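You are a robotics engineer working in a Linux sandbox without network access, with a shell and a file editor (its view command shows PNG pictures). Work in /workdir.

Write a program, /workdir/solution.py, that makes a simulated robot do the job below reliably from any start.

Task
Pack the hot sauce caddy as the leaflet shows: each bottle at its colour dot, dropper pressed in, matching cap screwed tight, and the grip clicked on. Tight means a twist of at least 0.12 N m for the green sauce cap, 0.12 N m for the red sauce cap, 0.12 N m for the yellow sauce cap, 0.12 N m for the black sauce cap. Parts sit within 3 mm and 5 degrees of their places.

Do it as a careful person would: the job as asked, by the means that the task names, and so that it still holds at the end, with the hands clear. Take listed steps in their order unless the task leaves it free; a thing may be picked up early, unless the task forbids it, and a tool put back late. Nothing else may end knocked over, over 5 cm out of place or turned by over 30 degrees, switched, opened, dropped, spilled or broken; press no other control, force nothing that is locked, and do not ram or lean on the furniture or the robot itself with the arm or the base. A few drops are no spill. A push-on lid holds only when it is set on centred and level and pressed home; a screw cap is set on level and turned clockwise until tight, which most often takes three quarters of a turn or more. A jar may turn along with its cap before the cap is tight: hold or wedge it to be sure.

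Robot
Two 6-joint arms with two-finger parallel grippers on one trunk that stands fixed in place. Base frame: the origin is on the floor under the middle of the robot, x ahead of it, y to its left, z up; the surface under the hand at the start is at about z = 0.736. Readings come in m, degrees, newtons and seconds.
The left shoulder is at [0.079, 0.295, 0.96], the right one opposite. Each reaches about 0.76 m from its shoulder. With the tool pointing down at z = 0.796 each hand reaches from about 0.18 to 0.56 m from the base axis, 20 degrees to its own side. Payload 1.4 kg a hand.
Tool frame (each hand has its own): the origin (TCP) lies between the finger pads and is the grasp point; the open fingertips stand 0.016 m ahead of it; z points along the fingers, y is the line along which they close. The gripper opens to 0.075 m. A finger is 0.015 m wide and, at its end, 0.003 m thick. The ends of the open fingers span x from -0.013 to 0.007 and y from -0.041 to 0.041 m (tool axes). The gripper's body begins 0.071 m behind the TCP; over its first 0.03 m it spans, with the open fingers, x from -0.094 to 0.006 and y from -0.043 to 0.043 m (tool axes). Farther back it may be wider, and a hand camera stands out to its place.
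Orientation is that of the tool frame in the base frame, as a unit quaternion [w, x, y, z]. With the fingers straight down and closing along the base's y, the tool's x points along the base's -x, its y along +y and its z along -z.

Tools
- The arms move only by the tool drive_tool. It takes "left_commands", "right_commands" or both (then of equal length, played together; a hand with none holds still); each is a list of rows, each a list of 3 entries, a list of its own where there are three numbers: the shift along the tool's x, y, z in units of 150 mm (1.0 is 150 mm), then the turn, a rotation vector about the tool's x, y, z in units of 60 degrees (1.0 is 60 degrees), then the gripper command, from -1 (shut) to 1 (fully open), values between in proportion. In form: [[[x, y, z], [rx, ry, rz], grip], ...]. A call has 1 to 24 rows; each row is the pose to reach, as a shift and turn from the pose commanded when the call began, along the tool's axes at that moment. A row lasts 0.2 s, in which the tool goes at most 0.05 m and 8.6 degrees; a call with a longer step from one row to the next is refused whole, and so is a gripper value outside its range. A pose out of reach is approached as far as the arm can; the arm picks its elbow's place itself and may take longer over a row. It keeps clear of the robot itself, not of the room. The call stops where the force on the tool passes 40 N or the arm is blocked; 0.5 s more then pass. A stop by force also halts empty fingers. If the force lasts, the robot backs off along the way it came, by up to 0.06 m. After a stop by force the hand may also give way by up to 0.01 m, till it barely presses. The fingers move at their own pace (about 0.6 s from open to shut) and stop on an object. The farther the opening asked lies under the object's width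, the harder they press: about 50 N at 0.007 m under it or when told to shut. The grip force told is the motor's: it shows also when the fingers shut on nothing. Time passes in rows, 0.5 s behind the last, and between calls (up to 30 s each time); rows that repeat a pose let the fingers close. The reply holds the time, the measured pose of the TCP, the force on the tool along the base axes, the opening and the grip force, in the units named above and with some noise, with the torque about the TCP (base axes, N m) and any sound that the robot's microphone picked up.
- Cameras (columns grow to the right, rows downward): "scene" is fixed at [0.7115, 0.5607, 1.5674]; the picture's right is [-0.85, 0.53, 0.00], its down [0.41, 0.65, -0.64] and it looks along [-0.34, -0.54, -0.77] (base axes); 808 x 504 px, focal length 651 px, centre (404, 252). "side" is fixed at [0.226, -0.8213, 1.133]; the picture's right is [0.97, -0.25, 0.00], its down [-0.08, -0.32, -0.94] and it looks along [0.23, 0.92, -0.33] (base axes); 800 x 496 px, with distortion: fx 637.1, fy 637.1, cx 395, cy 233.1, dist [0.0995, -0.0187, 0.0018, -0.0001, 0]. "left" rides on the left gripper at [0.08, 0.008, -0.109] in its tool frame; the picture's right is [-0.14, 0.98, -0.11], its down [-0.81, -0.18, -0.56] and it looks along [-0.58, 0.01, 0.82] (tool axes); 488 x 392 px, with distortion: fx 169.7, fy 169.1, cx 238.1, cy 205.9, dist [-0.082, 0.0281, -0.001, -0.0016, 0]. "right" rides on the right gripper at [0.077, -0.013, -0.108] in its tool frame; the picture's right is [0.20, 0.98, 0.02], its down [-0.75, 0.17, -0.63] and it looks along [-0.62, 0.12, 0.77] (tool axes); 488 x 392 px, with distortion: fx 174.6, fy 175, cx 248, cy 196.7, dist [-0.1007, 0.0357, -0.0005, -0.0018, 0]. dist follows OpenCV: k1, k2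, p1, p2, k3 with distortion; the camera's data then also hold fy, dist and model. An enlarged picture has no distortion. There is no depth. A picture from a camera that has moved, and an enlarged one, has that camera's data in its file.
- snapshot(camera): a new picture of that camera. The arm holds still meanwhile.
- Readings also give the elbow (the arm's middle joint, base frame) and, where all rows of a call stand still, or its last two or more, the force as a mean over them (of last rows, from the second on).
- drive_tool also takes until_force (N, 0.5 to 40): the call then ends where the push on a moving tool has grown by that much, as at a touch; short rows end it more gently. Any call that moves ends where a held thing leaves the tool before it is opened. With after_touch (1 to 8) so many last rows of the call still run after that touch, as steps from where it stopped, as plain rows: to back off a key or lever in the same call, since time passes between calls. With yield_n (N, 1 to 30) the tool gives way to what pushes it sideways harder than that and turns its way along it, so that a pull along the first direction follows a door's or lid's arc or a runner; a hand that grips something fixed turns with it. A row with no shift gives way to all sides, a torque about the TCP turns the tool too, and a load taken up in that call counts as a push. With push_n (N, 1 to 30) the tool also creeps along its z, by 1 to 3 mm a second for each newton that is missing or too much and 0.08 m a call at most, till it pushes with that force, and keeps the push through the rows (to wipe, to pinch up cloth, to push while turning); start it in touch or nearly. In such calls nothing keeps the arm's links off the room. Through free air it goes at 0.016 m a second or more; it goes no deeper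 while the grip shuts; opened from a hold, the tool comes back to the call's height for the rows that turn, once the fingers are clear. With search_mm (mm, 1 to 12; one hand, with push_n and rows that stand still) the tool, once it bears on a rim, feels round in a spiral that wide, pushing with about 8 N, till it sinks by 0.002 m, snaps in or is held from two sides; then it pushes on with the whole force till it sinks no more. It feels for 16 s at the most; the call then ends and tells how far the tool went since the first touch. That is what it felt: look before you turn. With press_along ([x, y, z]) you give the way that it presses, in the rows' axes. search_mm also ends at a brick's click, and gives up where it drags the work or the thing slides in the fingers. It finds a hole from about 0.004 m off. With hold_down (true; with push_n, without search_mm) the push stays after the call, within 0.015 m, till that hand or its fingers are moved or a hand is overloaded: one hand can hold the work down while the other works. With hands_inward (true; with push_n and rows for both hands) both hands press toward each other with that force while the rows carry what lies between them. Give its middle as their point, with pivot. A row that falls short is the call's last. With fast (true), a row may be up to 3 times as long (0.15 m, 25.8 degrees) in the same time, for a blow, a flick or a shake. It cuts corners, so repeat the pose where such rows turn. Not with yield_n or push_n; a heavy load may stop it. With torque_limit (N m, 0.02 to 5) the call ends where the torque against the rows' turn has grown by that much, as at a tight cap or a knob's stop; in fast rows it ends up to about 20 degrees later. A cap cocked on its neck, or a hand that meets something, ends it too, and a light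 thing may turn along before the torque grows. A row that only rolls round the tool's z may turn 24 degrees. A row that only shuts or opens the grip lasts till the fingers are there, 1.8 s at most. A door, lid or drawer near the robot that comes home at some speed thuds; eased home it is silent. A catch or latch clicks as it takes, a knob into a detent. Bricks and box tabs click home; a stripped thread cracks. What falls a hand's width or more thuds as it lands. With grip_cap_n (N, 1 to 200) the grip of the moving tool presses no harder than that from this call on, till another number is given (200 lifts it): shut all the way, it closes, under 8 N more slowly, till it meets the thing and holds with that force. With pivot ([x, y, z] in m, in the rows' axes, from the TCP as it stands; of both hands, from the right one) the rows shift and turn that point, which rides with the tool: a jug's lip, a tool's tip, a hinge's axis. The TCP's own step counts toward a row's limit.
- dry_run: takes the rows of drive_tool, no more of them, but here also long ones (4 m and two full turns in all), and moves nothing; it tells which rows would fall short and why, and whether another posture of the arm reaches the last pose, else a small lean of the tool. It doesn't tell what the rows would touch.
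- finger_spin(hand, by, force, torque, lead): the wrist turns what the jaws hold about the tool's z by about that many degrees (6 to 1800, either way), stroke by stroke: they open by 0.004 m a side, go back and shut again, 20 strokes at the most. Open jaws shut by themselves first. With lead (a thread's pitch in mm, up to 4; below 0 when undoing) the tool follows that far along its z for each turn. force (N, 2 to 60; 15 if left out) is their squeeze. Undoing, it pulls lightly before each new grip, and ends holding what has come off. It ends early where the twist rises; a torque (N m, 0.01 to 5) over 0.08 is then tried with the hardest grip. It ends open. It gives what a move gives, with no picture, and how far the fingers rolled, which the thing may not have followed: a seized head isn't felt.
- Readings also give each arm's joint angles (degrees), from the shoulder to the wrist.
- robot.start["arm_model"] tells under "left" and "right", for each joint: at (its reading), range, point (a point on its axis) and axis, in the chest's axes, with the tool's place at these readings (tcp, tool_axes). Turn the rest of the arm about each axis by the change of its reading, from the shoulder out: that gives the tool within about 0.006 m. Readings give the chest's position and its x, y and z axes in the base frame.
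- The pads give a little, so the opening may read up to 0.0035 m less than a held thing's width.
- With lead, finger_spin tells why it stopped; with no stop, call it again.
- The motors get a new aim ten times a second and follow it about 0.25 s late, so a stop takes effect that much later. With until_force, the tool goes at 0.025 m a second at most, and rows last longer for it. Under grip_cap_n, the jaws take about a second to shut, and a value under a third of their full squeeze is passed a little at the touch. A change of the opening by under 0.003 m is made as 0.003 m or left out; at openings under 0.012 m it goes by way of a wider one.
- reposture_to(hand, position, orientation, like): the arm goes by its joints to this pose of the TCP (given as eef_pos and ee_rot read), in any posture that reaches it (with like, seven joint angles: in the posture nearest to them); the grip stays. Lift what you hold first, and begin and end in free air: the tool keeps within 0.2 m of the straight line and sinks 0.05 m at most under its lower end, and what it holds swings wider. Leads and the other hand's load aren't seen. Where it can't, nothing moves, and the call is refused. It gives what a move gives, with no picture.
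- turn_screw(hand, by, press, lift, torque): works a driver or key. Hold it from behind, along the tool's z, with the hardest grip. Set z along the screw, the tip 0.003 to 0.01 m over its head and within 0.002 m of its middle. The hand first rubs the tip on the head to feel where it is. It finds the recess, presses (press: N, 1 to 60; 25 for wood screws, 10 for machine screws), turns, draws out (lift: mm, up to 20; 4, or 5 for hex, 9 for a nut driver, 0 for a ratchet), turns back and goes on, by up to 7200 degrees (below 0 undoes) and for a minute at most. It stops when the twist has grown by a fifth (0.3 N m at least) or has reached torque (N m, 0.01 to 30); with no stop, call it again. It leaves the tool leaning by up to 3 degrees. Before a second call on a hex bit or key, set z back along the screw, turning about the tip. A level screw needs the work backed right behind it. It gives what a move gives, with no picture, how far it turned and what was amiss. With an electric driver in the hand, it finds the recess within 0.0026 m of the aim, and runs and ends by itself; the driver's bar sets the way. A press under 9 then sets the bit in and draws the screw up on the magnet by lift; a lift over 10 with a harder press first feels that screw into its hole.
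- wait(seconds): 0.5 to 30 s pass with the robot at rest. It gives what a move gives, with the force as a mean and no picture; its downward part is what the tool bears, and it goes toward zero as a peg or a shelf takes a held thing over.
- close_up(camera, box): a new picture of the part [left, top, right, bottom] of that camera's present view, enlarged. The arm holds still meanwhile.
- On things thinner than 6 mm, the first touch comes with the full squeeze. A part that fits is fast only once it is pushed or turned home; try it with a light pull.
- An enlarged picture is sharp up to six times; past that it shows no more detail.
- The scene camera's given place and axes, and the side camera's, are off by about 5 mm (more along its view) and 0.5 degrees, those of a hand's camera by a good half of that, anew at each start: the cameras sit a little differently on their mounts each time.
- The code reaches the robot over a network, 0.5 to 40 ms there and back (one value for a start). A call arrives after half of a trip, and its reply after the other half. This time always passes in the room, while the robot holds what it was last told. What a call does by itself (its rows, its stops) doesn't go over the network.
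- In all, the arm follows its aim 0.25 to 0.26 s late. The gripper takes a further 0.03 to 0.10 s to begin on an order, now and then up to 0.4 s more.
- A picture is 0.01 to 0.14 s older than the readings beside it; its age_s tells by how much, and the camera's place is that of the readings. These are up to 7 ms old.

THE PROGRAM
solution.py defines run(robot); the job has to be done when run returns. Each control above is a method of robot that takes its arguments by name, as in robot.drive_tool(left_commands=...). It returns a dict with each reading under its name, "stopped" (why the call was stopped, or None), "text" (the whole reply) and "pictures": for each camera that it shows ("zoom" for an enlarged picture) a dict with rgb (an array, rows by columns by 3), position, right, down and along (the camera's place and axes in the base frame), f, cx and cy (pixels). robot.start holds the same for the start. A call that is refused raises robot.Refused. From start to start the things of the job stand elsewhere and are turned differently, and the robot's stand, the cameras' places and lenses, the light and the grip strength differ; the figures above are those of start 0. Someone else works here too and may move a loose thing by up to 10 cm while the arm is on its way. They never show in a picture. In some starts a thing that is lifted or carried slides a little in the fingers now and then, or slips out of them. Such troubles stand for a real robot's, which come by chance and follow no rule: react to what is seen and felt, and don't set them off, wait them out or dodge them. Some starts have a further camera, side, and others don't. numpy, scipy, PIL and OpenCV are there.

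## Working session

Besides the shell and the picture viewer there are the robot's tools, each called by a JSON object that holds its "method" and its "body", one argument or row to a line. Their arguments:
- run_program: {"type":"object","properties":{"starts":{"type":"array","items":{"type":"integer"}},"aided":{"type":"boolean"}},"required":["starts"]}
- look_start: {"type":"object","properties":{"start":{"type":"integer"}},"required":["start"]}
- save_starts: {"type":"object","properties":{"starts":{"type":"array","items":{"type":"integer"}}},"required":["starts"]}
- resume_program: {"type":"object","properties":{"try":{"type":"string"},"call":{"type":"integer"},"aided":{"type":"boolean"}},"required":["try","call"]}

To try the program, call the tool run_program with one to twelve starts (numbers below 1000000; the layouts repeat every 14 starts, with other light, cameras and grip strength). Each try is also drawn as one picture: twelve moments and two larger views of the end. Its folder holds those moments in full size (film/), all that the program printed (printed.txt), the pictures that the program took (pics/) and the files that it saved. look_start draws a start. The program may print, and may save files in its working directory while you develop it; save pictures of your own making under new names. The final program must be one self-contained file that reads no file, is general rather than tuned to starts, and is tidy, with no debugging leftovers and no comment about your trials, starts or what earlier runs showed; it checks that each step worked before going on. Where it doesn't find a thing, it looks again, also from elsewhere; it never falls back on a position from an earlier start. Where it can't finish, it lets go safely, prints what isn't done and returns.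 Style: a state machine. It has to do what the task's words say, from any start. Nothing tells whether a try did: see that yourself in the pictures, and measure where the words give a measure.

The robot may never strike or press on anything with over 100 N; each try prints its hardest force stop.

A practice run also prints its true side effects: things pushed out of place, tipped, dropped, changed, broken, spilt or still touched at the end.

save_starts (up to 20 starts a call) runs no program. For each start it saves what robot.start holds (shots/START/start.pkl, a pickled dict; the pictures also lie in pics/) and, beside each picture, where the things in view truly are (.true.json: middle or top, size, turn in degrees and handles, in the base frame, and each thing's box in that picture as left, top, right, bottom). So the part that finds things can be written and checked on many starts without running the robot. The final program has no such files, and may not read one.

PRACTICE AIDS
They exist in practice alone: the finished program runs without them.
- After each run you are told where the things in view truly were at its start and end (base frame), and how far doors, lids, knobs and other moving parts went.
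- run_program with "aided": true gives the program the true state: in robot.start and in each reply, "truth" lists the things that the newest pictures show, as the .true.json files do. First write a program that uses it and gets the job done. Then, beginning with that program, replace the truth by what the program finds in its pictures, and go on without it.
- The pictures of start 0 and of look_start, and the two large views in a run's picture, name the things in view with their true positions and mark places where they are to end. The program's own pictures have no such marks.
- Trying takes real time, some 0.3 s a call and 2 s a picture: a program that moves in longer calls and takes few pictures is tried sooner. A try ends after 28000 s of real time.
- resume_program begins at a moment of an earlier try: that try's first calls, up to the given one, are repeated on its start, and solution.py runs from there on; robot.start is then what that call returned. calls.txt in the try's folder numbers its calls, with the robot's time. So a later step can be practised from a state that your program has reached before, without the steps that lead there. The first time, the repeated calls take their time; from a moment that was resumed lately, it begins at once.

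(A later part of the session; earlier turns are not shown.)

```bash
cd /workdir; cat src/60_plan.py
```

```text
# ---------------------------------------------------------------- planning

ROOMY, TAKING_GAP, LEAVING_GAP, RETURN_GAP = 0.03, 0.016, 0.008, 0.006
STROKE_STEP, RELEASE_COST = 5 * DEG, 40
BEST_REACH = 0.39  # how far ahead both hands have the most freedom at the height of the caps


def lifted(tools, height):
    """Tool poses moved as nearly upward as goes without moving along the line of closing."""
    closing = tools[..., :3, 1]
    return shifted(tools, height * unit(UP - closing * closing[..., 2:]))


def elbow_room(spines, other):
    """How far an arm in each posture is from where the robot would stop it for the other arm's sake."""
    return norm(spines[..., :9, None, :] - other[:8]).min((-1, -2)) - 0.172


def stretch(q):
    """The cost of a nearly straight elbow, with which the arm moves coarsely."""
    return 4 * np.maximum(1.1 - q[..., 2], 0) ** 2


def longest_run(flags):
    """The indices of the longest unbroken run of true flags in a ring."""
    breaks = np.flatnonzero(~np.r_[False, flags, flags, False])
    k = np.diff(breaks).argmax()
    return np.arange(breaks[k], breaks[k + 1] - 1) % len(flags)


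class Planner:
    """Chooses grasps and paths that the arms can reach and that touch nothing."""

    def __init__(self, station, without=None):
        self.station, self.without = station, without

    def obstacles(self, arm, ignore=()):
        """The trunk and all that is known but for some parts, the arm's load, and what sits on them."""
        spared = [arm.held, self.without, *ignore]
        return [self.station.trunk] + [part for part in self.station.known() if not part.rides_on(spared)]

    def clearance(self, points, obstacles, margins=0.0, table=True):
        """For each set of points, the least room between them and the table or an obstacle."""
        room = np.minimum(points[..., 2] - self.station.level * table, 2 * ROOMY)
        for body in obstacles:
            sized = body.sized
            box = apply(sized, body.shape.vertices)
            low, high = box.min(0) - 1.4 * ROOMY, box.max(0) + 1.4 * ROOMY
            near = np.nonzero((points[..., 1] > low[1]) & (points[..., 1] < high[1]) & (points[..., 2] < high[2]))
            inside = ((points[near] > low) & (points[near] < high)).all(-1)
            near = tuple(index[inside] for index in near)
            for first in range(0, inside.sum(), 20000):
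                some = tuple(index[first:first + 20000] for index in near)
                room[some] = np.minimum(room[some], body.shape.distance(apply(inv(sized), points[some])))
        return np.minimum((room - margins).min(-1), ROOMY)

    def rate(self, arm, tools, opening, obstacles, lift, most=60):
        """The cost of having the hand at each pose and raising it from there.

        It is infinite where the hand can't be, and for all but the likeliest poses of each row.
        """
        q = arm.rough_solve(np.stack([tools, lifted(tools, lift)]))
        slack, yaw, roll = arm.slack(q), q[0, ..., 4] - np.pi / 2, q[0, ..., 5]
        cost = np.tensordot((1.5, 0.7), 0.012 / (np.maximum(slack, 0) + 0.012), 1)
        cost += stretch(q[0]) + 0.3 * yaw ** 2 + 0.25 * yaw ** 6 + 0.08 * roll ** 2
        cost += (np.maximum(arm.sign * tools[..., 1, 3] - 0.14, 0) / 0.055) ** 2
        for T in self.station.mishaps:
            cost += 2 * np.exp(-np.sum(((tools - T) / [0.6, 0.6, 0.6, 0.05]) ** 2, (-1, -2)))
        cost[slack.min(0) < 0] = np.inf
        cost[cost.argsort().argsort() >= most] = np.inf
        able = np.isfinite(cost)
        if able.any():
            points = arm.hand_cloud(q[:, able], opening)
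            from_pads = norm(apply(inv(tools[able][0]), points[0, 0])[:, ::2])
            room = self.clearance(points, obstacles, np.interp(from_pads, (0.02, 0.07), (0, 4 * MM))).min(0)
            cost[able] += np.where(room > 0, 0.006 / (np.abs(room) + 0.002), np.inf)
        return cost

    def holds(self, arm, part, grasp, poses, gap, lift):
        """For each pose of a part, the cost of the best way to have a grasp on it, and the tool in the part's axes."""
        holds = part.kind.turns @ grasp.tool(part.scale)
        tools, opening = np.asarray(poses)[:, None] @ holds, min(grasp.width * part.scale + gap, WIDEST)
        cost = self.rate(arm, tools, opening, self.obstacles(arm, [part]), lift, 60 // len(poses) + 2)
        lever = np.cross((part.kind.cloud.mean(0) - grasp.point) @ grasp.R, [0, 1, 0])
        cost += (part.kind.weight * tools[..., 2, :3] @ lever / 0.05) ** 2
        return cost.min(1), holds[cost.argmin(1)]

    def transfer(self, part, goals, rise, drop, penalties=0, grasps=None):
        """The arm and grasp that take a part from where it is to the best of some goals, and the cost.

        The goal is given in the table's frame.
        """
        best = SimpleNamespace(cost=np.inf)
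        for grasp, arm in itertools.product(sorted(grasps or part.kind.grasps, key=lambda g: g.cost), self.station.arms):
            if grasp.cost + np.min(penalties) >= best.cost:
                break
            (taking,), (hold,) = self.holds(arm, part, grasp, [part.pose], TAKING_GAP, rise)
            if grasp.cost + taking < best.cost:
                cost = grasp.cost + taking + self.holds(arm, part, grasp, goals, LEAVING_GAP, drop)[0] + penalties
                if cost.min() < best.cost:
                    best = SimpleNamespace(cost=cost.min(), arm=arm, hold=hold, width=grasp.width * part.scale,
                                           rise=rise, goal=inv(self.station.table.world()) @ goals[cost.argmin()])
        return best

    def delivery(self, part):
        """The transfer of a part straight to its seat."""
        rise, drop = (2 * MM, 0.01) if part.entered else (part.kind.rise, part.depth + 0.004)
        capped = any(cap.base is part and cap.tight for cap in self.station.caps)
        goals = shifted(part.seat, part.releases[:, None] * UP)
        return self.transfer(part, goals, rise, drop, RELEASE_COST * part.releases, CAPPED_GRASPS if capped else None)

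    def effort(self, part):
        """About what it costs to get a part to its seat, straight or by a detour."""
        return min(self.delivery(part).cost, 6 + self.transfer(part, [part.pose], part.kind.rise, 0).cost)

    def leaving(self, arm, goals, drop):
        """The cost of setting an arm's load down as it is held: at each goal, in each of its turns."""
        tools = np.reshape(goals, (-1, 1, 4, 4)) @ arm.held.kind.turns @ inv(arm.held.frame.local())
        return self.rate(arm, tools, arm.gap + LEAVING_GAP, self.obstacles(arm), drop, 60 // (len(goals) + 1) + 3)

    def seating(self, arm):
        """The cost of letting an arm's load go in its seat: at each height, in each of its turns."""
        part, heights = arm.held, arm.held.releases[:, None]
        return self.leaving(arm, shifted(part.seat, heights * UP), part.depth) + RELEASE_COST * heights

    def room_for(self, part, poses, others):
        """How far a part would be from the other things at each pose."""
        others = [other for other in others if other is not part]
        return np.concatenate([self.clearance(apply(some, part.kind.cloud * part.scale), others, table=False)
                               for some in np.array_split(poses, len(poses) // 250 + 1)])

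    def overhang(self, spots):
        """How far spots lie outside the area that the things on the table span."""
        things = [apply(part.sized, part.shape.vertices) for part in self.station.known() if part.kind is not LEAFLET]
        hull = ConvexHull(np.vstack(things)[:, :2]).equations
        return (spots[:, :2] @ hull[:, :2].T + hull[:, 2]).max(1)

    def berthing(self):
        """The transfer of the caddy to a free place on the table where both hands can work on it."""
        station = self.station
        x, y, yaw = corners(np.arange(-4, 7) / 100, np.arange(-24, 25) / 200, np.arange(-24, 25, 6) * DEG).T
        poses = pose(rot(2, yaw), np.column_stack([x + BEST_REACH, y, 0 * x + station.level]))
        cost = (x / 0.03) ** 2 + (y / 0.08) ** 2 + (yaw / (14 * DEG)) ** 2
        cost += (np.maximum(self.overhang(poses[:, :3, 3]) + 0.03, 0) / 0.01) ** 2
        cost += np.interp(self.room_for(station.caddy, poses, station.known()), (0, 0.004, 0.012, 0.03), (50, 5, 1, 0))
        chosen = np.argsort(cost)[:30]
        return self.transfer(station.caddy, poses[chosen], 0.018, 0.015, cost[chosen])

    def stops(self, part, most_tilt=np.inf, shun=()):
        """Poses in which a part can be put aside, well away from some parts.

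        They are on the bare table or where it or something else has stood. The tall divider is never stood up.
        """
        station, kind, known, random = self.station, part.kind, self.station.known(), np.random.default_rng(0)
        bare, former = station.workspace(0.035), station.spots + [part.spot()] * (part.frame.parent is station.table)
        places = (bare[self.overhang(bare) < -0.02], known), (former, [other for other in known if other.kind.grasps])
        stops = []
        for rest in [R for R in kind.rests[kind is TALL_DIVIDER:] if tilt_of(R) < most_tilt]:
            yaws = np.arange(12) * np.pi / 6 if abs(rest[2, 2]) < 0.99 else np.arange(1 if kind.round else 4) * np.pi / 4
            resting, free = np.array([kind.resting(R, part.scale, kind.cloud.mean(0)) for R in rot(2, yaws) @ rest]), []
            for spots, others in places:
                poses = shifted(resting, np.reshape(spots, (-1, 1, 3))).reshape(-1, 4, 4)
                free += [T for T in poses[self.room_for(part, poses, others) > 0.012]
                         if all(norm((T[:3, 3] - other.centre)[:2]) > 0.125 for other in shun)]
            stops += sorted(free, key=lambda T: abs(T[0, 3] - BEST_REACH) + 0.1 * random.random())[:50]
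        return np.reshape(stops, (-1, 4, 4))

    def staging(self, part, shun=()):
        """The transfer of a part to a free spot from which it gets to its seat in one or two more."""
        station, stops = self.station, self.stops(part, tilt_of(part.pose) + 20 * DEG, shun)
        if not len(stops):
            return SimpleNamespace(cost=np.inf)
        costs = np.array([self.holds(arm, part, grasp, [*stops, part.seat], TAKING_GAP, 0.025)[0] + grasp.cost / 2
                          for grasp, arm in itertools.product(part.kind.grasps, station.arms)])
        hops = (costs[:, :-1, None] + costs[:, None]).min(0) + 2
        onward = np.minimum(hops[:, -1], (hops[:, :-1] + hops[:, -1]).min(1))
        plan = self.transfer(part, stops, part.kind.rise, 0.015, onward)
        if np.isinf(plan.cost) and part.kind.small:
            plan = self.transfer(part, np.array([self.leaning(part, T) for T in stops]), part.kind.rise, 0.015, onward)
        return plan

    @staticmethod
    def leaning(part, T):
        """A pose from which a small part tips back into a resting one when it is let go."""
        points, leaned = part.kind.cloud * part.scale, T @ pose(lying(25))
        return shifted(leaned, (apply(T, points)[:, 2].min() - apply(leaned, points)[:, 2].min()) * UP)

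    def strokes(self, arm, cap, ignore):
        """For each grasp on a cap, with more and with less room to spare: its cost, tool poses clockwise round the
        origin, the joints and the hand's points when the cap is screwed down, and at which poses the hand is free."""
        turns = pose(rot(2, np.arange(0, -2 * np.pi, -STROKE_STEP)))
        places = apply(cap.base.sized, np.outer((SCREWED_DOWN, cap.fitting.height + 3), UP * MM))
        for grasp in CAP_GRASPS:
            tools = turns @ grasp.tool(cap.scale)
            q = arm.rough_solve(shifted(tools, places[:, None]))
            points, able = arm.hand_cloud(q[0], grasp.width * cap.scale + RETURN_GAP), arm.slack(q).min(0) > 0
            room = np.zeros(len(tools))
            room[able] = self.clearance(points[able], self.obstacles(arm, ignore))
            for margin, risk in ((3 * MM, 0), (MM, 2.5)):
                yield 14 * (grasp.slant - 0.24) ** 2 + risk, tools, q[0], points, room > margin

    def screwing(self, cap):
        """How one hand holds a bottle and the other turns its cap, and the cost."""
        station, best, bottle = self.station, SimpleNamespace(cost=np.inf), cap.base
        width, tops = SHOULDER_GRASPS[0].width * bottle.scale, [part for part in station.parts if part.base is bottle]
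        holds = np.array([pose(rot(2, np.arange(72) * 5 * DEG)) @ grasp.tool(bottle.scale) for grasp in SHOULDER_GRASPS])
        for turner, holder in itertools.permutations(station.arms):
            costs = self.rate(holder, bottle.pose @ holds, width + TAKING_GAP, self.obstacles(holder, [bottle]), 0.04, 12)
            strokes = list(self.strokes(turner, cap, tops)) if np.isfinite(costs).any() else ()
            for holding, hold in zip(costs[np.isfinite(costs)], holds[np.isfinite(costs)]):
                q = holder.rough_solve(bottle.pose @ hold)
                hand = holder.hand_at(q, width)
                for turning, tools, path, points, free in strokes:
                    room = elbow_room(turner.spine(path), holder.spine(q))
                    free = free & (room > -0.04)
                    if holding + turning + 40 / np.clip(free.sum() - 1, 1, 18) >= best.cost:
                        continue
                    free[free] = self.clearance(points[free], hand) > 5 * MM
                    for run in (longest_run(flags)[:19] for flags in (free, free & (room > 0.02))):
                        cost = holding + turning + 40 / max(len(run) - 1, 1) + 40 * np.max(0.04 - room[run], initial=0)
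                        cost += 1.5 * stretch(path[run]).max(initial=0)
                        if len(run) > 4 and cost < best.cost and station.allows(holder, q, path[run]):
                            best = SimpleNamespace(cost=cost, arm=holder, hold=hold, width=width,
                                                   turner=turner, stroke=tools[run])
        return best

    def vantage(self, arm, points, not_near=()):
        """Joints that keep an arm aside and out of the fixed cameras' sight, with its own camera on the points."""
        station, camera = self.station, self.station.cameras[arm.side]
        x, y, z, yaw, slant, roll = np.random.default_rng(0).uniform(
            (0.2, 0.3, 0.25, -0.8, 0, -0.5), (0.4, 0.53, 0.4, 1.2, 0.9, 1.6), (2500, 6)).T
        q = arm.joints_for(pose(rot(2, yaw * arm.sign) @ DOWN @ rot(1, -slant) @ rot(2, -roll * arm.sign),
                                np.column_stack([x, -y * arm.sign, z + station.level])))
        q = q[(arm.slack(q) > 2 * DEG) & (q[:, 1] > -18 * DEG) & (np.abs(arm.spine(q)[..., 1]).min(1) > 0.29)]
        mount = arm.mount.local()
        in_tool = apply(inv(arm.predict(q)), points)
        local = apply(inv(mount), in_tool)
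        pixels = camera.pixels(local)
        seen = ((pixels > 15) & (pixels < camera.size - 15)).all(-1)
        for body in (*arm.fingers, arm.palm):
            eye, *ends = apply(inv(body.offset), np.vstack([mount[:3, 3], in_tool[seen]]))
            seen[seen] = ~body.shape.hides(np.array(ends), eye, 8 * MM)
        worth = (seen * np.minimum(0.4 / norm(local), 1) ** 2).mean(1)
        for fixed in station.fixed_cameras():
            eye = fixed.frame.world()[:3, 3]
            spine = arm.spine(q) - eye
            aside = np.sum(spine ** 2, -1)[..., None] - (spine @ unit(points - eye).T) ** 2
            worth -= (aside < 0.075 ** 2).any(1).mean(1)
        for eye in not_near:
            worth -= np.exp(-(norm(apply(arm.predict(q), [mount[:3, 3]])[:, 0] - eye) / 0.09) ** 2)
        return q[worth.argmax()]

    def raised(self, arm, q, height, nearer=0.0):
        """Joints that hold the hand higher, and nearer if asked. Where the arm's reach ends, it leans, then comes nearer."""
        T, steps = lifted(arm.predict(q), height) @ pose(p=PAD), np.arange(60)[:, None]
        inward = unit((arm.base - T[:3, 3]) * [1, 1, 0])
        leans = to_matrix(np.minimum(steps, 12) * DEG * np.cross(UP, inward))
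        shifts = (nearer + 0.005 * np.maximum(steps - 12, 0)) * inward
        options = pose(leans @ T[:3, :3], T[:3, 3] + shifts) @ pose(p=-PAD)
        _, _, elbow, wrist, _, _ = arm.rough_solve(options).T
        able = (elbow > min(q[2], arm.LOW[2] + arm.SPARE[2])) & ((wrist < arm.HIGH[3] - DEG) | (steps[:, 0] >= 12))
        return arm.nearest(options[able.argmax()])

    def waypoints(self, arm, ends):
        """Joints over both ends of a move, and scattered round the way between them."""
        over = [self.raised(arm, q, *detour) for q in ends
                for detour in itertools.product((0.03, 0.06, 0.1, 0.15, 0.21), (0, 0.04))]
        shares, *shifts = np.random.default_rng(len(self.station.mishaps)).uniform(
            (-0.4, -0.12, -0.09, 0), (1.4, 0.09, 0.09, 0.2), (50, 4)).T
        between = arm.predict(ends[0] + np.outer(np.clip(shares, 0, 1), ends[1] - ends[0]))
        return np.vstack([over, np.clip(arm.rough_solve(shifted(between, np.transpose(shifts))),
                                        arm.LOW + arm.SPARE, arm.HIGH - arm.SPARE)])

    def route(self, arm, goal):
        """Joint waypoints to a goal: a short way on which the hand and its load keep well clear of everything."""
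        other, ends = self.station.partner(arm), np.array([arm.q, goal])
        obstacles, at_ends = self.obstacles(arm) + other.hand_at(other.q, other.gap), arm.cloud(ends)
        crowded = min(elbow_room(arm.spine(ends), other.spine(other.q)).min() - 0.01, 0)

        def room(q, points):
            return np.minimum(self.clearance(points, obstacles), elbow_room(arm.spine(q), other.spine(other.q)) - crowded)

        def toll(a, b):
            q = np.linspace(a, b, int(arm.sweep(a, b) / 0.012) + 2)
            points = arm.cloud(q)
            free, away = room(q, points), norm(points - at_ends[:, None]).min(-1)
            least = [np.interp(d, (0.02, 0.06, 0.15), (r, max(r, 0), 4 * MM)) for d, r in zip(away, granted)]
            if (free < np.min(least, 0)).any():
                return np.inf
            return 10 * arm.sweep(a, b) * np.mean(np.maximum(1 - free / 0.026, 0) ** 2)

        granted, nodes = np.minimum(room(ends, at_ends) - 2 * MM, 4 * MM), self.waypoints(arm, ends)
        nodes = np.vstack([ends, nodes[room(nodes, arm.cloud(nodes)) > granted.min()]])
        cost, checked = arm.sweep(nodes, nodes[:, None]) + 0.04, np.eye(len(nodes), dtype=bool)
        for _ in range(600):
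            remaining, onward = dijkstra(cost * np.where(checked, 1, 1.15), indices=1, return_predecessors=True)
            if np.isinf(remaining[0]):
                break
            way = [0]
            while way[-1] != 1:
                way.append(onward[way[-1]])
            legs = [leg for leg in zip(way, way[1:]) if not checked[leg]]
            if not legs:
                debug("route", arm.side, "cost %.2f" % remaining[0], room(ends, at_ends) / MM, _, np.array(way))  # DEV
                return nodes[way[1:]]
            a, b = min(legs, key=cost.__getitem__)
            cost[a, b] = cost[b, a] = cost[a, b] + toll(nodes[a], nodes[b])
            checked[a, b] = checked[b, a] = True
        debug("route", arm.side, "NONE", room(ends, at_ends) / MM, _)  # DEV
        raise Trouble(f"the {arm.side} arm has no free way")
```

View /workdir/runs/061_start304/film.png

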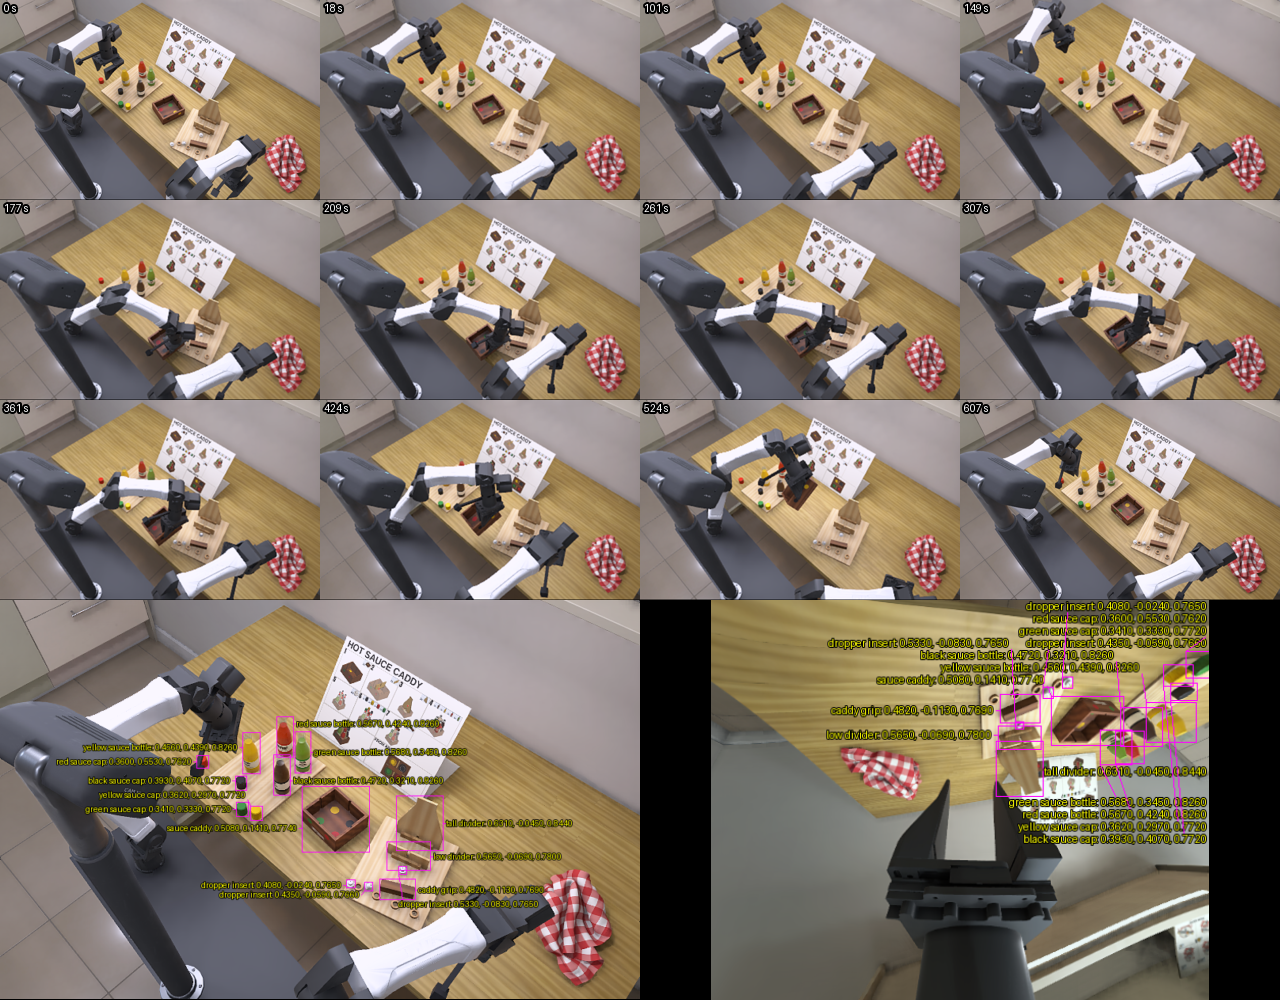

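```bash
cd /workdir; cat src/55_search.py; grep -n "^def " devlib.py; sed -n '/^def replay/,/^def /p' devlib.py | head -50; ls tmp/*.py | tr '\n' ' ' | cut -c1-1500
```

```text
# ---------------------------------------------------------------- searching

class Search:
    """Looks for things all over the table, in one wide view from each camera. The arms hold still meanwhile."""

    def __init__(self, station):
        self.station, self.refuted = station, []
        points = np.vstack([station.workspace(0.04) + height * UP for height in (0, 0.16)])
        self.views = [view for view in (camera.panorama(points) for camera in station.cameras.values()) if view]

    def score(self, part, poses, shifts, grain, views, outline=True):
        """How much the views look like the part at each sized pose under each shift."""
        kind, total, middles = part.kind, 0, apply(poses, [part.shape.centre])[:, 0]
        for view in views:
            shrink = max(1, round(0.45 * grain * view.f / np.median(norm(middles - view.eye))))
            tints = view.tinted(shrink, part.colour or kind.tint)
            score = view.sample(tints, shrink, apply(poses, kind.core), 0, shifts)
            if outline:
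                toward = unit(np.einsum("ij,ijk->ik", view.eye - middles, poses[:, :3, :3]))
                angles = np.round(np.array([heading(toward), np.arcsin(toward[:, 2])]).T / (10 * DEG)).astype(int)
                points, tangents = np.swapaxes([part.shape.sketch(*a) for a in angles.tolist()], 0, 1)
                points, ahead = apply(poses, points), apply(poses, points + MM * tangents)
                across = heading(view.project(ahead)[0] - view.project(points)[0]) / np.pi + 0.5
                layers = np.round(across * view.BINS) % view.BINS
                edges = view.sample(view.ridges(shrink), shrink, points, layers, shifts)
                score = np.sqrt(np.clip(score, 0.02, 0.5) * 2) * (edges + 0.03)
            total = total + score
        return total / (len(views) + 0.5)

    @staticmethod
    def variants(part, rests):
        """The sized poses in which a part can rest over the origin, at every yaw that looks different.

        Of yaws that look alike, it is the one nearest to the part's last. What isn't packed faces the robot.
        """
        kind, scale, poses = part.kind, part.scale, []
        for R in rests:
            T = kind.resting(R, scale, kind.shape.centre) * [scale, scale, scale, 1]
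            span = 2 * np.pi / (len(kind.turns) if abs(R[2, 2]) > 0.99 else 1)
            reach = norm(apply(T, kind.shape.vertices)[:, :2]).max()
            yaws = np.linspace(-span / 2, span / 2, int(0.7 * span * reach / kind.grain) + 1, False)
            poses += list(pose(rot(2, heading(part.pose[:3, 0]) + yaws)) @ T)
        return np.array([T for T in poses if kind.grasps or abs(heading(T[:3, 0])) < 40 * DEG])

    def best(self, part, poses, shifts, grain, views, count=1):
        """The best scores among shifted poses, with the poses; none of them close to a better one."""
        load = [other for other in self.station.parts if other is part or other.rides_on([part]) and not other.kind.small]
        scores = np.mean([self.score(each, poses @ inv(part.sized) @ each.sized, shifts, grain, views) for each in load], 0)
        poses, scores = shifted(poses, shifts[scores.argmax(1)]), scores.max(1)
        middles, found = apply(poses, [part.shape.centre])[:, 0], []
        while len(found) < count and scores.max() > -np.inf:
            k = scores.argmax()
            found.append((scores[k], poses[k]))
            scores[norm(middles - middles[k]) < 3 * grain + 0.005] = -np.inf
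        return found

    def refine(self, part, T, views):
        """The best score near a sized pose, and the best pose; for a small part, one for each of its variants."""
        kind, middle, steps = part.kind, apply(T, [part.shape.centre]), np.arange(-2, 3)
        if kind.small:
            views = [view for view in views if view.inside(view.project(middle)[0])[0]
                     and not self.station.hidden(middle, view.eye)[0]] or views
            poses = shifted(self.variants(part, kind.rests), (*middle[0, :2], self.station.level))
            shifts = corners(2 * steps, 2 * steps, np.arange(6) * 2.5) * MM
            scores = self.score(part, poses, shifts, kind.grain, views)
            return max(scores[0].max(), 0.9 * scores.max()), shifted(poses, shifts[scores.argmax(1)])
        for grain in kind.grain * np.array((0.6,) if kind.grasps else (1, 0.7, 0.45, 0.25)):
            moves = steps * grain / 2
            yaws = np.add.outer(moves[1:4] / part.radius, (0, np.pi) if kind.round else 0).ravel()
            shifts = corners(moves, moves, moves[1:4] if kind.grasps else (0,))
            score, T = self.best(part, pose(rot(2, yaws), middle) @ shifted(T, -middle), shifts, grain, views)[0]
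        return score, [T]

    def candidates(self, part, rests, views):
        """Likely scores and sized poses of a part that rests on the table or on a board."""
        kind, station = part.kind, self.station
        tiles, steps = station.workspace(8 * kind.grain), (np.arange(8) - 3.5) * kind.grain
        tiles = tiles[(tiles[:, 0] > 0.55) & (np.abs(tiles[:, 1]) < 0.4)] if kind is LEAFLET else tiles
        shifts = corners(steps, steps, (0,) if kind in GROUNDED else (0, BOARD_TOP * MM * station.scale))
        variants = self.variants(part, rests)
        specks = pose(np.eye(3) * 0.01, tiles + apply(variants[0], kind.core).mean(0) * UP)
        tints = self.score(part, specks, shifts, kind.grain, views, outline=False).max(1)
        poses = shifted(variants, tiles[tints >= 0.15 * tints.max(), None]).reshape(-1, 4, 4)
        rough = [T for _, T in self.best(part, poses, shifts, kind.grain, views, 40) if self.vacant(part, T)]
        return [self.refine(part, T, views) for T in rough[:24 if kind.grasps else 5]]

    def vacant(self, part, T):
        """Whether a part at a sized pose would stay out of the other things that are known, and off the leaflet."""
        points = apply(T, np.vstack([part.kind.core, [part.shape.centre]]))
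        spared = [part] + self.station.boards * (part.kind not in GROUNDED)
        return all(other.shape.distance(apply(inv(other.sized), points)).min() > 0.015 * (other.kind is LEAFLET)
                   for other in self.station.known() if other not in spared)

    def outline(self, board):
        """Finds the sides of the board on which bottles and caps stand, as the clearest straight edges round them."""
        station, half = self.station, board.shape.vertices.max(0) * board.scale
        spots = [part.spot() for part in station.bottles + station.caps if part.found]
        spots = [spot for spot in spots if spot[2] > station.level + half[2] / 2]
        if not spots:
            return False
        T = pose(p=(*np.mean(spots, 0)[:2], station.level))
        sides, reach = np.full(4, 0.08), np.arange(50, 240, 1.5) * MM
        for span, count in ((42, 29), (3, 7), (0.8, 5)):
            yaws, scores = np.linspace(-span, span, count) * DEG, np.zeros((count, 4, len(reach)))
            for k, view in itertools.product(range(4), self.views):
                frames = T @ pose(rot(2, yaws + k * np.pi / 2))
                points = apply(frames, corners(reach, np.linspace(-sides[k - 1], sides[k - 3], 18)[1:-1], half[2:]))
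                inner, outer = (np.float32(view.project(points + by * frames[:, None, :3, 0])[0]) for by in (-0.002, 0.002))
                change = np.subtract(*(cv2.remap(view.tone, p, None, cv2.INTER_LINEAR) for p in (inner, outer)))
                seen = view.shows(inner) & view.shows(outer)
                for flags, some in zip(seen, points):
                    flags[flags] = ~station.hidden(some[flags], view.eye, board, 4 * MM)
                change = (change * seen[..., None]).reshape(count, len(reach), -1, 3).mean(2)
                scores[:, k] += np.sqrt(norm(change) + 4) * (reach > apply(inv(frames), spots)[..., :1].max(1))
            best = scores.max(2).sum(1).argmax()
            T, sides = T @ pose(rot(2, yaws[best])), reach[scores[best].argmax(1)]
        station.attach(board, station.table, spread(3, 0, 0, 2), T @ pose(p=(*(sides[:2] - sides[2:]) / 2, 0)))
        board.offset = np.diag([*(sides[:2] + sides[2:]) / (2 * half[:2]), 1, 1])
        return True

    def confirm(self, part, poses):
        """If close views bear out a part at one of some sized poses, it is found and located there."""
        station = self.station
        T, *others = np.array(poses) / [*[part.scale] * 3, 1]
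        sigma = spread(3, 3, 0.15 / part.radius, 0.2 / part.radius)
        if part.kind in GROUNDED:
            T[2, 3], sigma = station.level, spread(3, 0, 0, 2) if station.known() else spread(20, 0, 0, 5)
            turned = heading((inv(part.pose) @ T)[:3, 0])
            others = [T @ pose(rot(2, -np.copysign(np.pi / 2, turned)))]
        standard, last = max((0.79 if station.known() else 0.85) - 0.03 * part.misses, 0.7), part.pose
        station.attach(part, station.table, sigma, T)
        part.found = True
        if part.colour:
            colours = station.colours(apply(part.sized, part.kind.core), self.views, part)
            part.found = max(COLOURS, key=lambda colour: likeness(colours, colour).sum()) == part.colour
        if part.found and part.kind.grasps:
            views = station.photograph(part, [])
            least = min(len(station.exposing(part, views, station.blockers(), 0.55)) // 2, 1 + part.kind.small)
            seen = station.locate(part, views, least + 1, others, standard=standard)
            part.found = seen > 0 and self.vacant(part, part.sized)
        if not part.found:
            station.attach(part, station.table, sigma, last)
        elif part.kind.mouth:
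            station.find_mouth(part)

    def find(self, part):
        """Finds a part wherever it stands or lies. Until something is known, the cameras don't agree closely."""
        if part.kind is BOARD:
            part.found = self.outline(part)
            return
        groups = [self.views] if self.station.known() else [[view] for view in self.views]
        upright, *others = part.kind.rests
        for rests in [[upright]] + [others] * (len(others) > 0 and not part.kind.small):
            found = [candidate for views in groups for candidate in self.candidates(part, rests, views)]
            found = [(score, poses) for score, poses in found if score > 0.1 and not any(
                kind is part.kind and norm(place - poses[0][:3, 3]) < 0.01 for kind, place in self.refuted)]
            for score, poses in sorted(found, key=lambda candidate: -candidate[0])[:3]:
                debug("candidate", part, "%.2f" % score, poses[0][:3, 3] / MM)  # DEV
                self.confirm(part, poses)
                if part.found:
                    part.misses = 0
                    return
                if not part.colour:
                    self.refuted.append((part.kind, poses[0][:3, 3]))
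        part.misses += 1
5:def debug(*a):
8:def debug_fit(st,body,first,traces):
41:def true_pose(t,kind,scale):
44:def seed(st,truth,noise=3):
52:def show(p): T=p.pose; return '%s %s yaw %.1f tilt %.1f'%(p,p.centre/MM,heading(T[:3,0])/DEG,tilt_of(T)/DEG)
53:def versus(st,p):
57:def offline(s):
60:def debug_move(a,start,path,sense,shy,free):
62:def offset(part):
64:def _names(robot):
66:def checkpoint(job,state):
73:def restore(robot,file):
76:def dev_run(robot,hook=None):
87:def resume(robot,file,make=lambda r:Station(r)):
96:def assembled(st,x,y,yaw,capz=124):
101:def replay(s,k=0,st=None,make=lambda r:Station(r)):
120:def _locked(job):
136:def fake_read(arm,q,gap=.06):
139:def picture_of(run,call):
144:def upgrade(job):
154:def topview(st,mark=None,label=''):
def replay(s,k=0,st=None,make=lambda r:Station(r)):
    d=sorted(glob.glob('/workdir/runs/*_start%d/survey0.pkl'%s))[-1].rsplit('/',1)[0]; S=pickle.load(open(d+'/survey%d.pkl'%k,'rb')); cache={}; made=None
    if st is None: made=resume(SimpleNamespace(start=S['last']),d.split('/')[-1]+'/aside%d'%k,make); st=getattr(made,'station',made)
    else:
        for a in st.arms: a.read(S['last'])
    def close_up(camera,box):
        c=st.cameras[camera]; zoom=c.size[0]/(box[2]-box[0]); f=c.f*zoom; hi=bool(f>1.15*S['panos'][camera,False]['f'] and (camera,True) in S['panos']); p=S['panos'][camera,hi]; DEV.calls+=1
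        if (camera,hi) not in cache: cache[camera,hi]=cv2.imread(d+'/pano%d_%s_%d.jpg'%(k,camera,hi))[...,::-1].copy()
        m=((np.array(box[:2])+box[2:])/2-c.centre)/c.f; u=m
        for _ in range(9): r2=min(u@u,3); u=m/(1+c.bulge[0]*r2+c.bulge[1]*r2**2)
        cen=c.size/2-u*f; g=f/p['f']; sh=cen-.5-g*(np.array([p['cx'],p['cy']])-.5)
        if abs(g-1)<.03: g=1.; f=p['f']; sh=np.round(cen-np.array([p['cx'],p['cy']])); cen=sh+[p['cx'],p['cy']]
        return {'pictures':{'zoom':dict(rgb=cv2.warpAffine(cache[camera,hi],np.column_stack([g*np.eye(2),sh]),c.size.tolist()),f=f,cx=cen[0],cy=cen[1])}}
    for n,c in st.cameras.items(): c.panorama=lambda pts,n=n,c=c:View(dict(S['panos'][n,False],rgb=cv2.imread(d+'/pano%d_%s_0.jpg'%(k,n))[...,::-1]),c.frame)
    st.robot.close_up=close_up; DEV.truth=S['truth']; return made or st

import ctypes,fcntl
_libc=ctypes.CDLL('libc.so.6')
_survey=Job.survey
def _locked(job):
tmp/ae.py tmp/an.py tmp/b.py tmp/bd.py tmp/cal.py tmp/cal10.py tmp/cal11.py tmp/cal2.py tmp/cal3.py tmp/cal4.py tmp/cal5.py tmp/cal6.py tmp/cal7.py tmp/cal8.py tmp/cal9.py tmp/ck2.py tmp/ck3.py tmp/col.py tmp/det.py tmp/dr.py tmp/drift.py tmp/e.py tmp/e1.py tmp/e10.py tmp/e11.py tmp/e12.py tmp/e13.py tmp/e14.py tmp/e15.py tmp/e16.py tmp/e17.py tmp/e18.py tmp/e19.py tmp/e2.py tmp/e20.py tmp/e21.py tmp/e22.py tmp/e23.py tmp/e3.py tmp/e4.py tmp/e5.py tmp/e6.py tmp/e7.py tmp/e8.py tmp/e9.py tmp/endfit.py tmp/ends.py tmp/ends2.py tmp/final.py tmp/final_045.py tmp/final_052.py tmp/final_057.py tmp/final_060.py tmp/fitp.py tmp/fitq.py tmp/fl.py tmp/fl2.py tmp/fr.py tmp/fs.py tmp/gen.py tmp/handov.py tmp/ho.py tmp/ho2.py tmp/kp.py tmp/leaf.py tmp/lo.py tmp/lowplan.py tmp/ly.py tmp/mc.py tmp/mem.py tmp/mer.py tmp/mt.py tmp/nr.py tmp/pk.py tmp/pl.py tmp/pr.py tmp/pr2.py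 tmp/probe.py tmp/prof.py tmp/pv.py tmp/q.py tmp/q4.py tmp/rank.py tmp/ref.py tmp/rp.py tmp/rt.py tmp/rt0.py tmp/sc.py tmp/sc2.py tmp/sc3.py tmp/screwplan.py tmp/sol_cap.py tmp/sol_dev.py tmp/sol_forget.py tmp/sol_insert.py tmp/sol_screw.py tmp/sol_survey.py tmp/sol_twohand.py tmp/sv.py tmp/t.py tmp/t1.py tmp/t12.py tmp/t13.py tmp/t2.py tmp/tr.py tmp/tr2.py tmp/tr3.py tmp/twohand.py tmp/veto.py tmp/why.py 
```

```bash
cd /workdir && sed -n 62,225p src/50_station.py; grep -n "BOARD\|LEAFLET" src/30_kit.py; sed -n '/^def board_shape/,/^def /p' src/30_kit.py
```

```text
        return [camera for camera in self.cameras.values() if not camera.frame.parent]

    def workspace(self, step):
        """A grid on the part of the table that the hands can reach."""
        return corners(np.arange(0.23, 0.75 + step / 2, step), np.arange(-0.58, 0.65 + step / 2, step), (self.level,))

    def known(self):
        return [part for part in self.parts if part.known]

    def blockers(self):
        return self.known() + [body for arm in self.arms for body in (*arm.fingers, arm.palm, arm.wrist, arm)]

    def attach(self, part, parent, sigma, T=None):
        """From now on the part moves with a parent frame."""
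        part.frame.place(parent, inv(parent.world()) @ (part.pose if T is None else T), sigma)

    def fit(self, body, views, coarse, blockers):
        """Pulls the estimate being tried to the edges in the views; gives their traces."""
        stages = [(2 * coarse + 3, (1.5 * coarse + 1, coarse + 0.5))] if coarse else []
        for reach, widths in stages + [(4, (1.8, 1.3, 1.3))]:
            traces = [t for t in (Trace(view, body, blockers) for view in views) if len(t.ids) >= 16]
            for trace in traces:
                trace.search(reach)
            for width in widths if traces else ():
                self.estimator.solve(*map(sum, zip(*(trace.equations(width) for trace in traces))))
        return traces

    def match(self, body, view, blockers):
        """The merit of the best fit of a body in one view, and the state that it leads to."""
        estimator, best = self.estimator, (0, None)
        trace = Trace(view, body, blockers)
        for guess, coarse in [(estimator.kept, 1)] + trace.guesses() if len(trace.ids) >= 16 else ():
            estimator.x = guess
            for fitted in self.fit(body, [view], coarse, blockers):
                merit = fitted.merit - 0.003 * estimator.surprise
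                if merit > best[0]:
                    best = merit, estimator.outcome()
        estimator.x = estimator.kept
        return best

    @staticmethod
    def exposing(body, views, blockers, share=0.22):
        """The views that show more than a share of a body's edges, the best first."""
        traces = [t for t in (Trace(view, body, blockers) for view in views) if len(t.ids) >= 24 and t.share > share]
        return [t.view for t in sorted(traces, key=lambda t: -t.share)]

    def consensus(self, body, views, blockers):
        """The worth of a body's best fit to several views together, the views that agree, and the estimate."""
        views = self.exposing(body, views, blockers)
        estimator, start, best = self.estimator, self.estimator.state(), (0, [], None)
        for lead in range(len(views)):
            merits, agreeing = [], []
            for view in views[lead:] + views[:lead]:
                merit, state = self.match(body, view, blockers)
                merits.append(merit)
                if merit >= GOOD_FIT:
                    estimator.restore(state)
                    agreeing.append(view)
                elif not agreeing:
                    break
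            worth = np.maximum(np.subtract(merits, 0.5), 0).sum()
            if agreeing and worth > best[0]:
                best = worth, agreeing, estimator.x
            estimator.restore(start)
            if min(merits) > GOOD_FIT + 0.1:
                break
        return best

    def locate(self, body, views, least=1, others=(), blockers=None, standard=0.0):
        """Fits a body to the views that bear it out, if there are enough and they aren't outvoted; tells how many do.

        Unless it fits very well, other poses are tried for it too, and taken if they fit clearly better.
        """
        blockers, estimator, frame = self.blockers() if blockers is None else blockers, self.estimator, body.frame
        worth, agreeing, x = self.consensus(body, views, blockers)
        if len(others) and (len(agreeing) < 2 or worth < 0.39 * len(agreeing)):
            kept, worth = frame.T, 1.12 * worth
            for T in others:
                frame.T = inv(frame.parent.world()) @ T
                rival = self.consensus(body, views, blockers)
                if rival[0] > worth:
                    debug("  rival %.2f > %.2f" % (rival[0], worth))  # DEV
                    kept, (worth, agreeing, x) = frame.T, rival
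            frame.T = kept
        first = [t for t in (Trace(view, body, blockers) for view in views) if len(t.ids) >= 24 and t.share > 0.22]  # DEV
        traces, against = [], set(self.exposing(body, views, blockers, 0.7)) - set(agreeing)
        if len(agreeing) >= max(least, len(against)):
            estimator.x = x
            traces = self.fit(body, agreeing, 0, blockers)
            traces = traces if sum(trace.merit - standard for trace in traces) > 0 else []
        debug_fit(self, body, first, traces)  # DEV
        estimator.restore(estimator.outcome() if traces else estimator.state())
        estimator.commit()
        return len(traces)

    def hidden(self, points, eye, body=None, grow=0.0):
        """Whether something that is known, other than a body, lies between each point and the eye."""
        return np.any([other.hides(points, eye, grow) for other in self.blockers() if other is not body], 0)

    def colours(self, points, views, body=None):
        """The colours that the views show at the points."""
        found = [np.zeros((0, 3))]
        for view in views:
            pixels = view.project(points)[0]
            x, y = pixels[view.inside(pixels) & ~self.hidden(points, view.eye, body)].round().astype(int).T
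            found.append(view.rgb[y, x])
        return np.vstack(found)

    def doubt(self, body, camera):
        """The standard deviation of a body's place as a camera would see it."""
        M = body.frame.twist() - camera.frame.twist()
        M = M[:3] - cross_matrix(body.centre) @ M[3:]
        M = cross_matrix(unit(body.centre - camera.frame.world()[:3, 3])) @ M
        return np.sqrt(np.linalg.eigvalsh(M @ self.estimator.P @ M.T)[-1])

    def photograph(self, body, taken, cameras=None):
        """Close views of a body from every camera that can see it; views already taken are used again."""
        outline = apply(body.sized, body.shape.vertices)
        points = apply(body.sized, body.kind.cloud[::len(body.kind.cloud) // 40 + 1])
        views = []
        for camera in cameras or self.cameras.values():
            eye, pad = camera.frame.world()[:3, 3], 3 * self.doubt(body, camera) + 6 * MM
            box = camera.box_around(outline, pad)
            if box is None or self.hidden(points, eye, body).mean() > 0.85:
                continue
            wanted = camera.f * camera.size[0] / (box[2] - box[0])
            fitting = [view for view in taken if view.frame is camera.frame and view.f > 0.7 * wanted
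                       and view.inside(view.project(outline)[0], pad * view.f / norm(body.centre - eye)).all()]
            views.append(fitting[0] if fitting else camera.shoot(box))
        taken += views
        return views

    def look(self, *parts):
        """Locates parts near where they are thought to be; tells for each how many cameras saw it."""
        taken = []
        return [self.locate(part, self.photograph(part, taken), others=self.rivals(part),
                            standard=CLEAR_FIT * (part.kind.small and part.frame.parent is self.table)) for part in parts]

    def rivals(self, part):
        """Other poses that a part may have: slid in the fingers, or if it is small and loose, the other way round."""
        if part.frame.parent not in self.arms:
            return part.flips(part.pose)[1:] if part.kind.small and not part.entered else []
        pinch = part.frame.parent.world() @ pose(p=PAD)
        turns = np.array([-22, -13, -6, 6, 13, 22] if not part.kind.small else [-14, 14]) * DEG
        return [*(pinch @ pose(rot(1, turns)) @ inv(pinch) @ part.pose), shifted(part.pose, -7 * MM * UP)]

    def find_mouth(self, part):
        """Takes a hollow part's mouth to be where it looks darkest; one that no camera faces counts as rather dark."""
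        views, poses, darkness = self.photograph(part, []), part.flips(part.pose), []
        for T in poses:
            shades = [[self.colours(apply(T, points * MM * part.scale), [view], part).max(1) for points in part.kind.mouth]
                      for view in views if unit(view.eye - T[:3, 3]) @ T[:3, 2] < -0.35]
            ratios = [(np.median(rim) + 10) / (np.median(inner) + 10) for inner, rim in shades if len(inner) * len(rim) > 40]
            darkness.append(np.mean(ratios or [1.45]))
            debug("mouth", part, "tilt %.0f" % (tilt_of(T) / DEG), *("%.2f" % r for r in ratios))  # DEV
        part.frame.T = inv(part.frame.parent.world()) @ poses[np.argmax(darkness)]

    def calibrate_mount(self, arm):
        """Finds where a hand's camera truly sits from how it sees the fingers."""
        camera = self.cameras[arm.side]
        outline = Body(fingers_outline(arm.gap / MM), arm)
        view = camera.shoot(camera.box_around(apply(outline.pose, outline.shape.points), 0.012))
        return self.locate(outline, [view], blockers=())
8:MOUTH, SCREWED_DOWN, HEAD_TOP, BOARD_TOP = 138.0, 124.0, 176.0, 10.0
78:    return Shape(8).block(268, 218, BOARD_TOP)
82:    shape = Shape(6).block(268, 208, BOARD_TOP)
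84:        shape.block(7.6, 86, 15.5, (x, BOARD_TOP))
87:            shape.ring(radius, (-101, y, BOARD_TOP + 8))
88:        shape.solid(np.vstack([10.8 * circle(12) + (-101, y, BOARD_TOP + z) for z in (0, 8)]))
229:BOARD = Kind("board", board_shape(), 2, 10, "pale wood", ((-110, 0, 110), (-85, 85), (9,)))
230:PARTS_BOARD = Kind("parts board", parts_board_shape(), 1, 10, "pale wood", ((-120, 0, 120), (-90, 90), (9,)))
231:LEAFLET = Kind("leaflet", leaflet_shape(), 1, 16, "white", ((0,), (-200, -100, 0, 100, 200), (0,)))
232:LEAFLET.core = np.vstack([LEAFLET.core + share * np.array([0.152, 0, 0.264]) for share in (0.05, 0.35, 0.85)])
233:GROUNDED = (CADDY, BOARD, PARTS_BOARD, LEAFLET)
def board_shape():
    return Shape(8).block(268, 218, BOARD_TOP)


def parts_board_shape():
```

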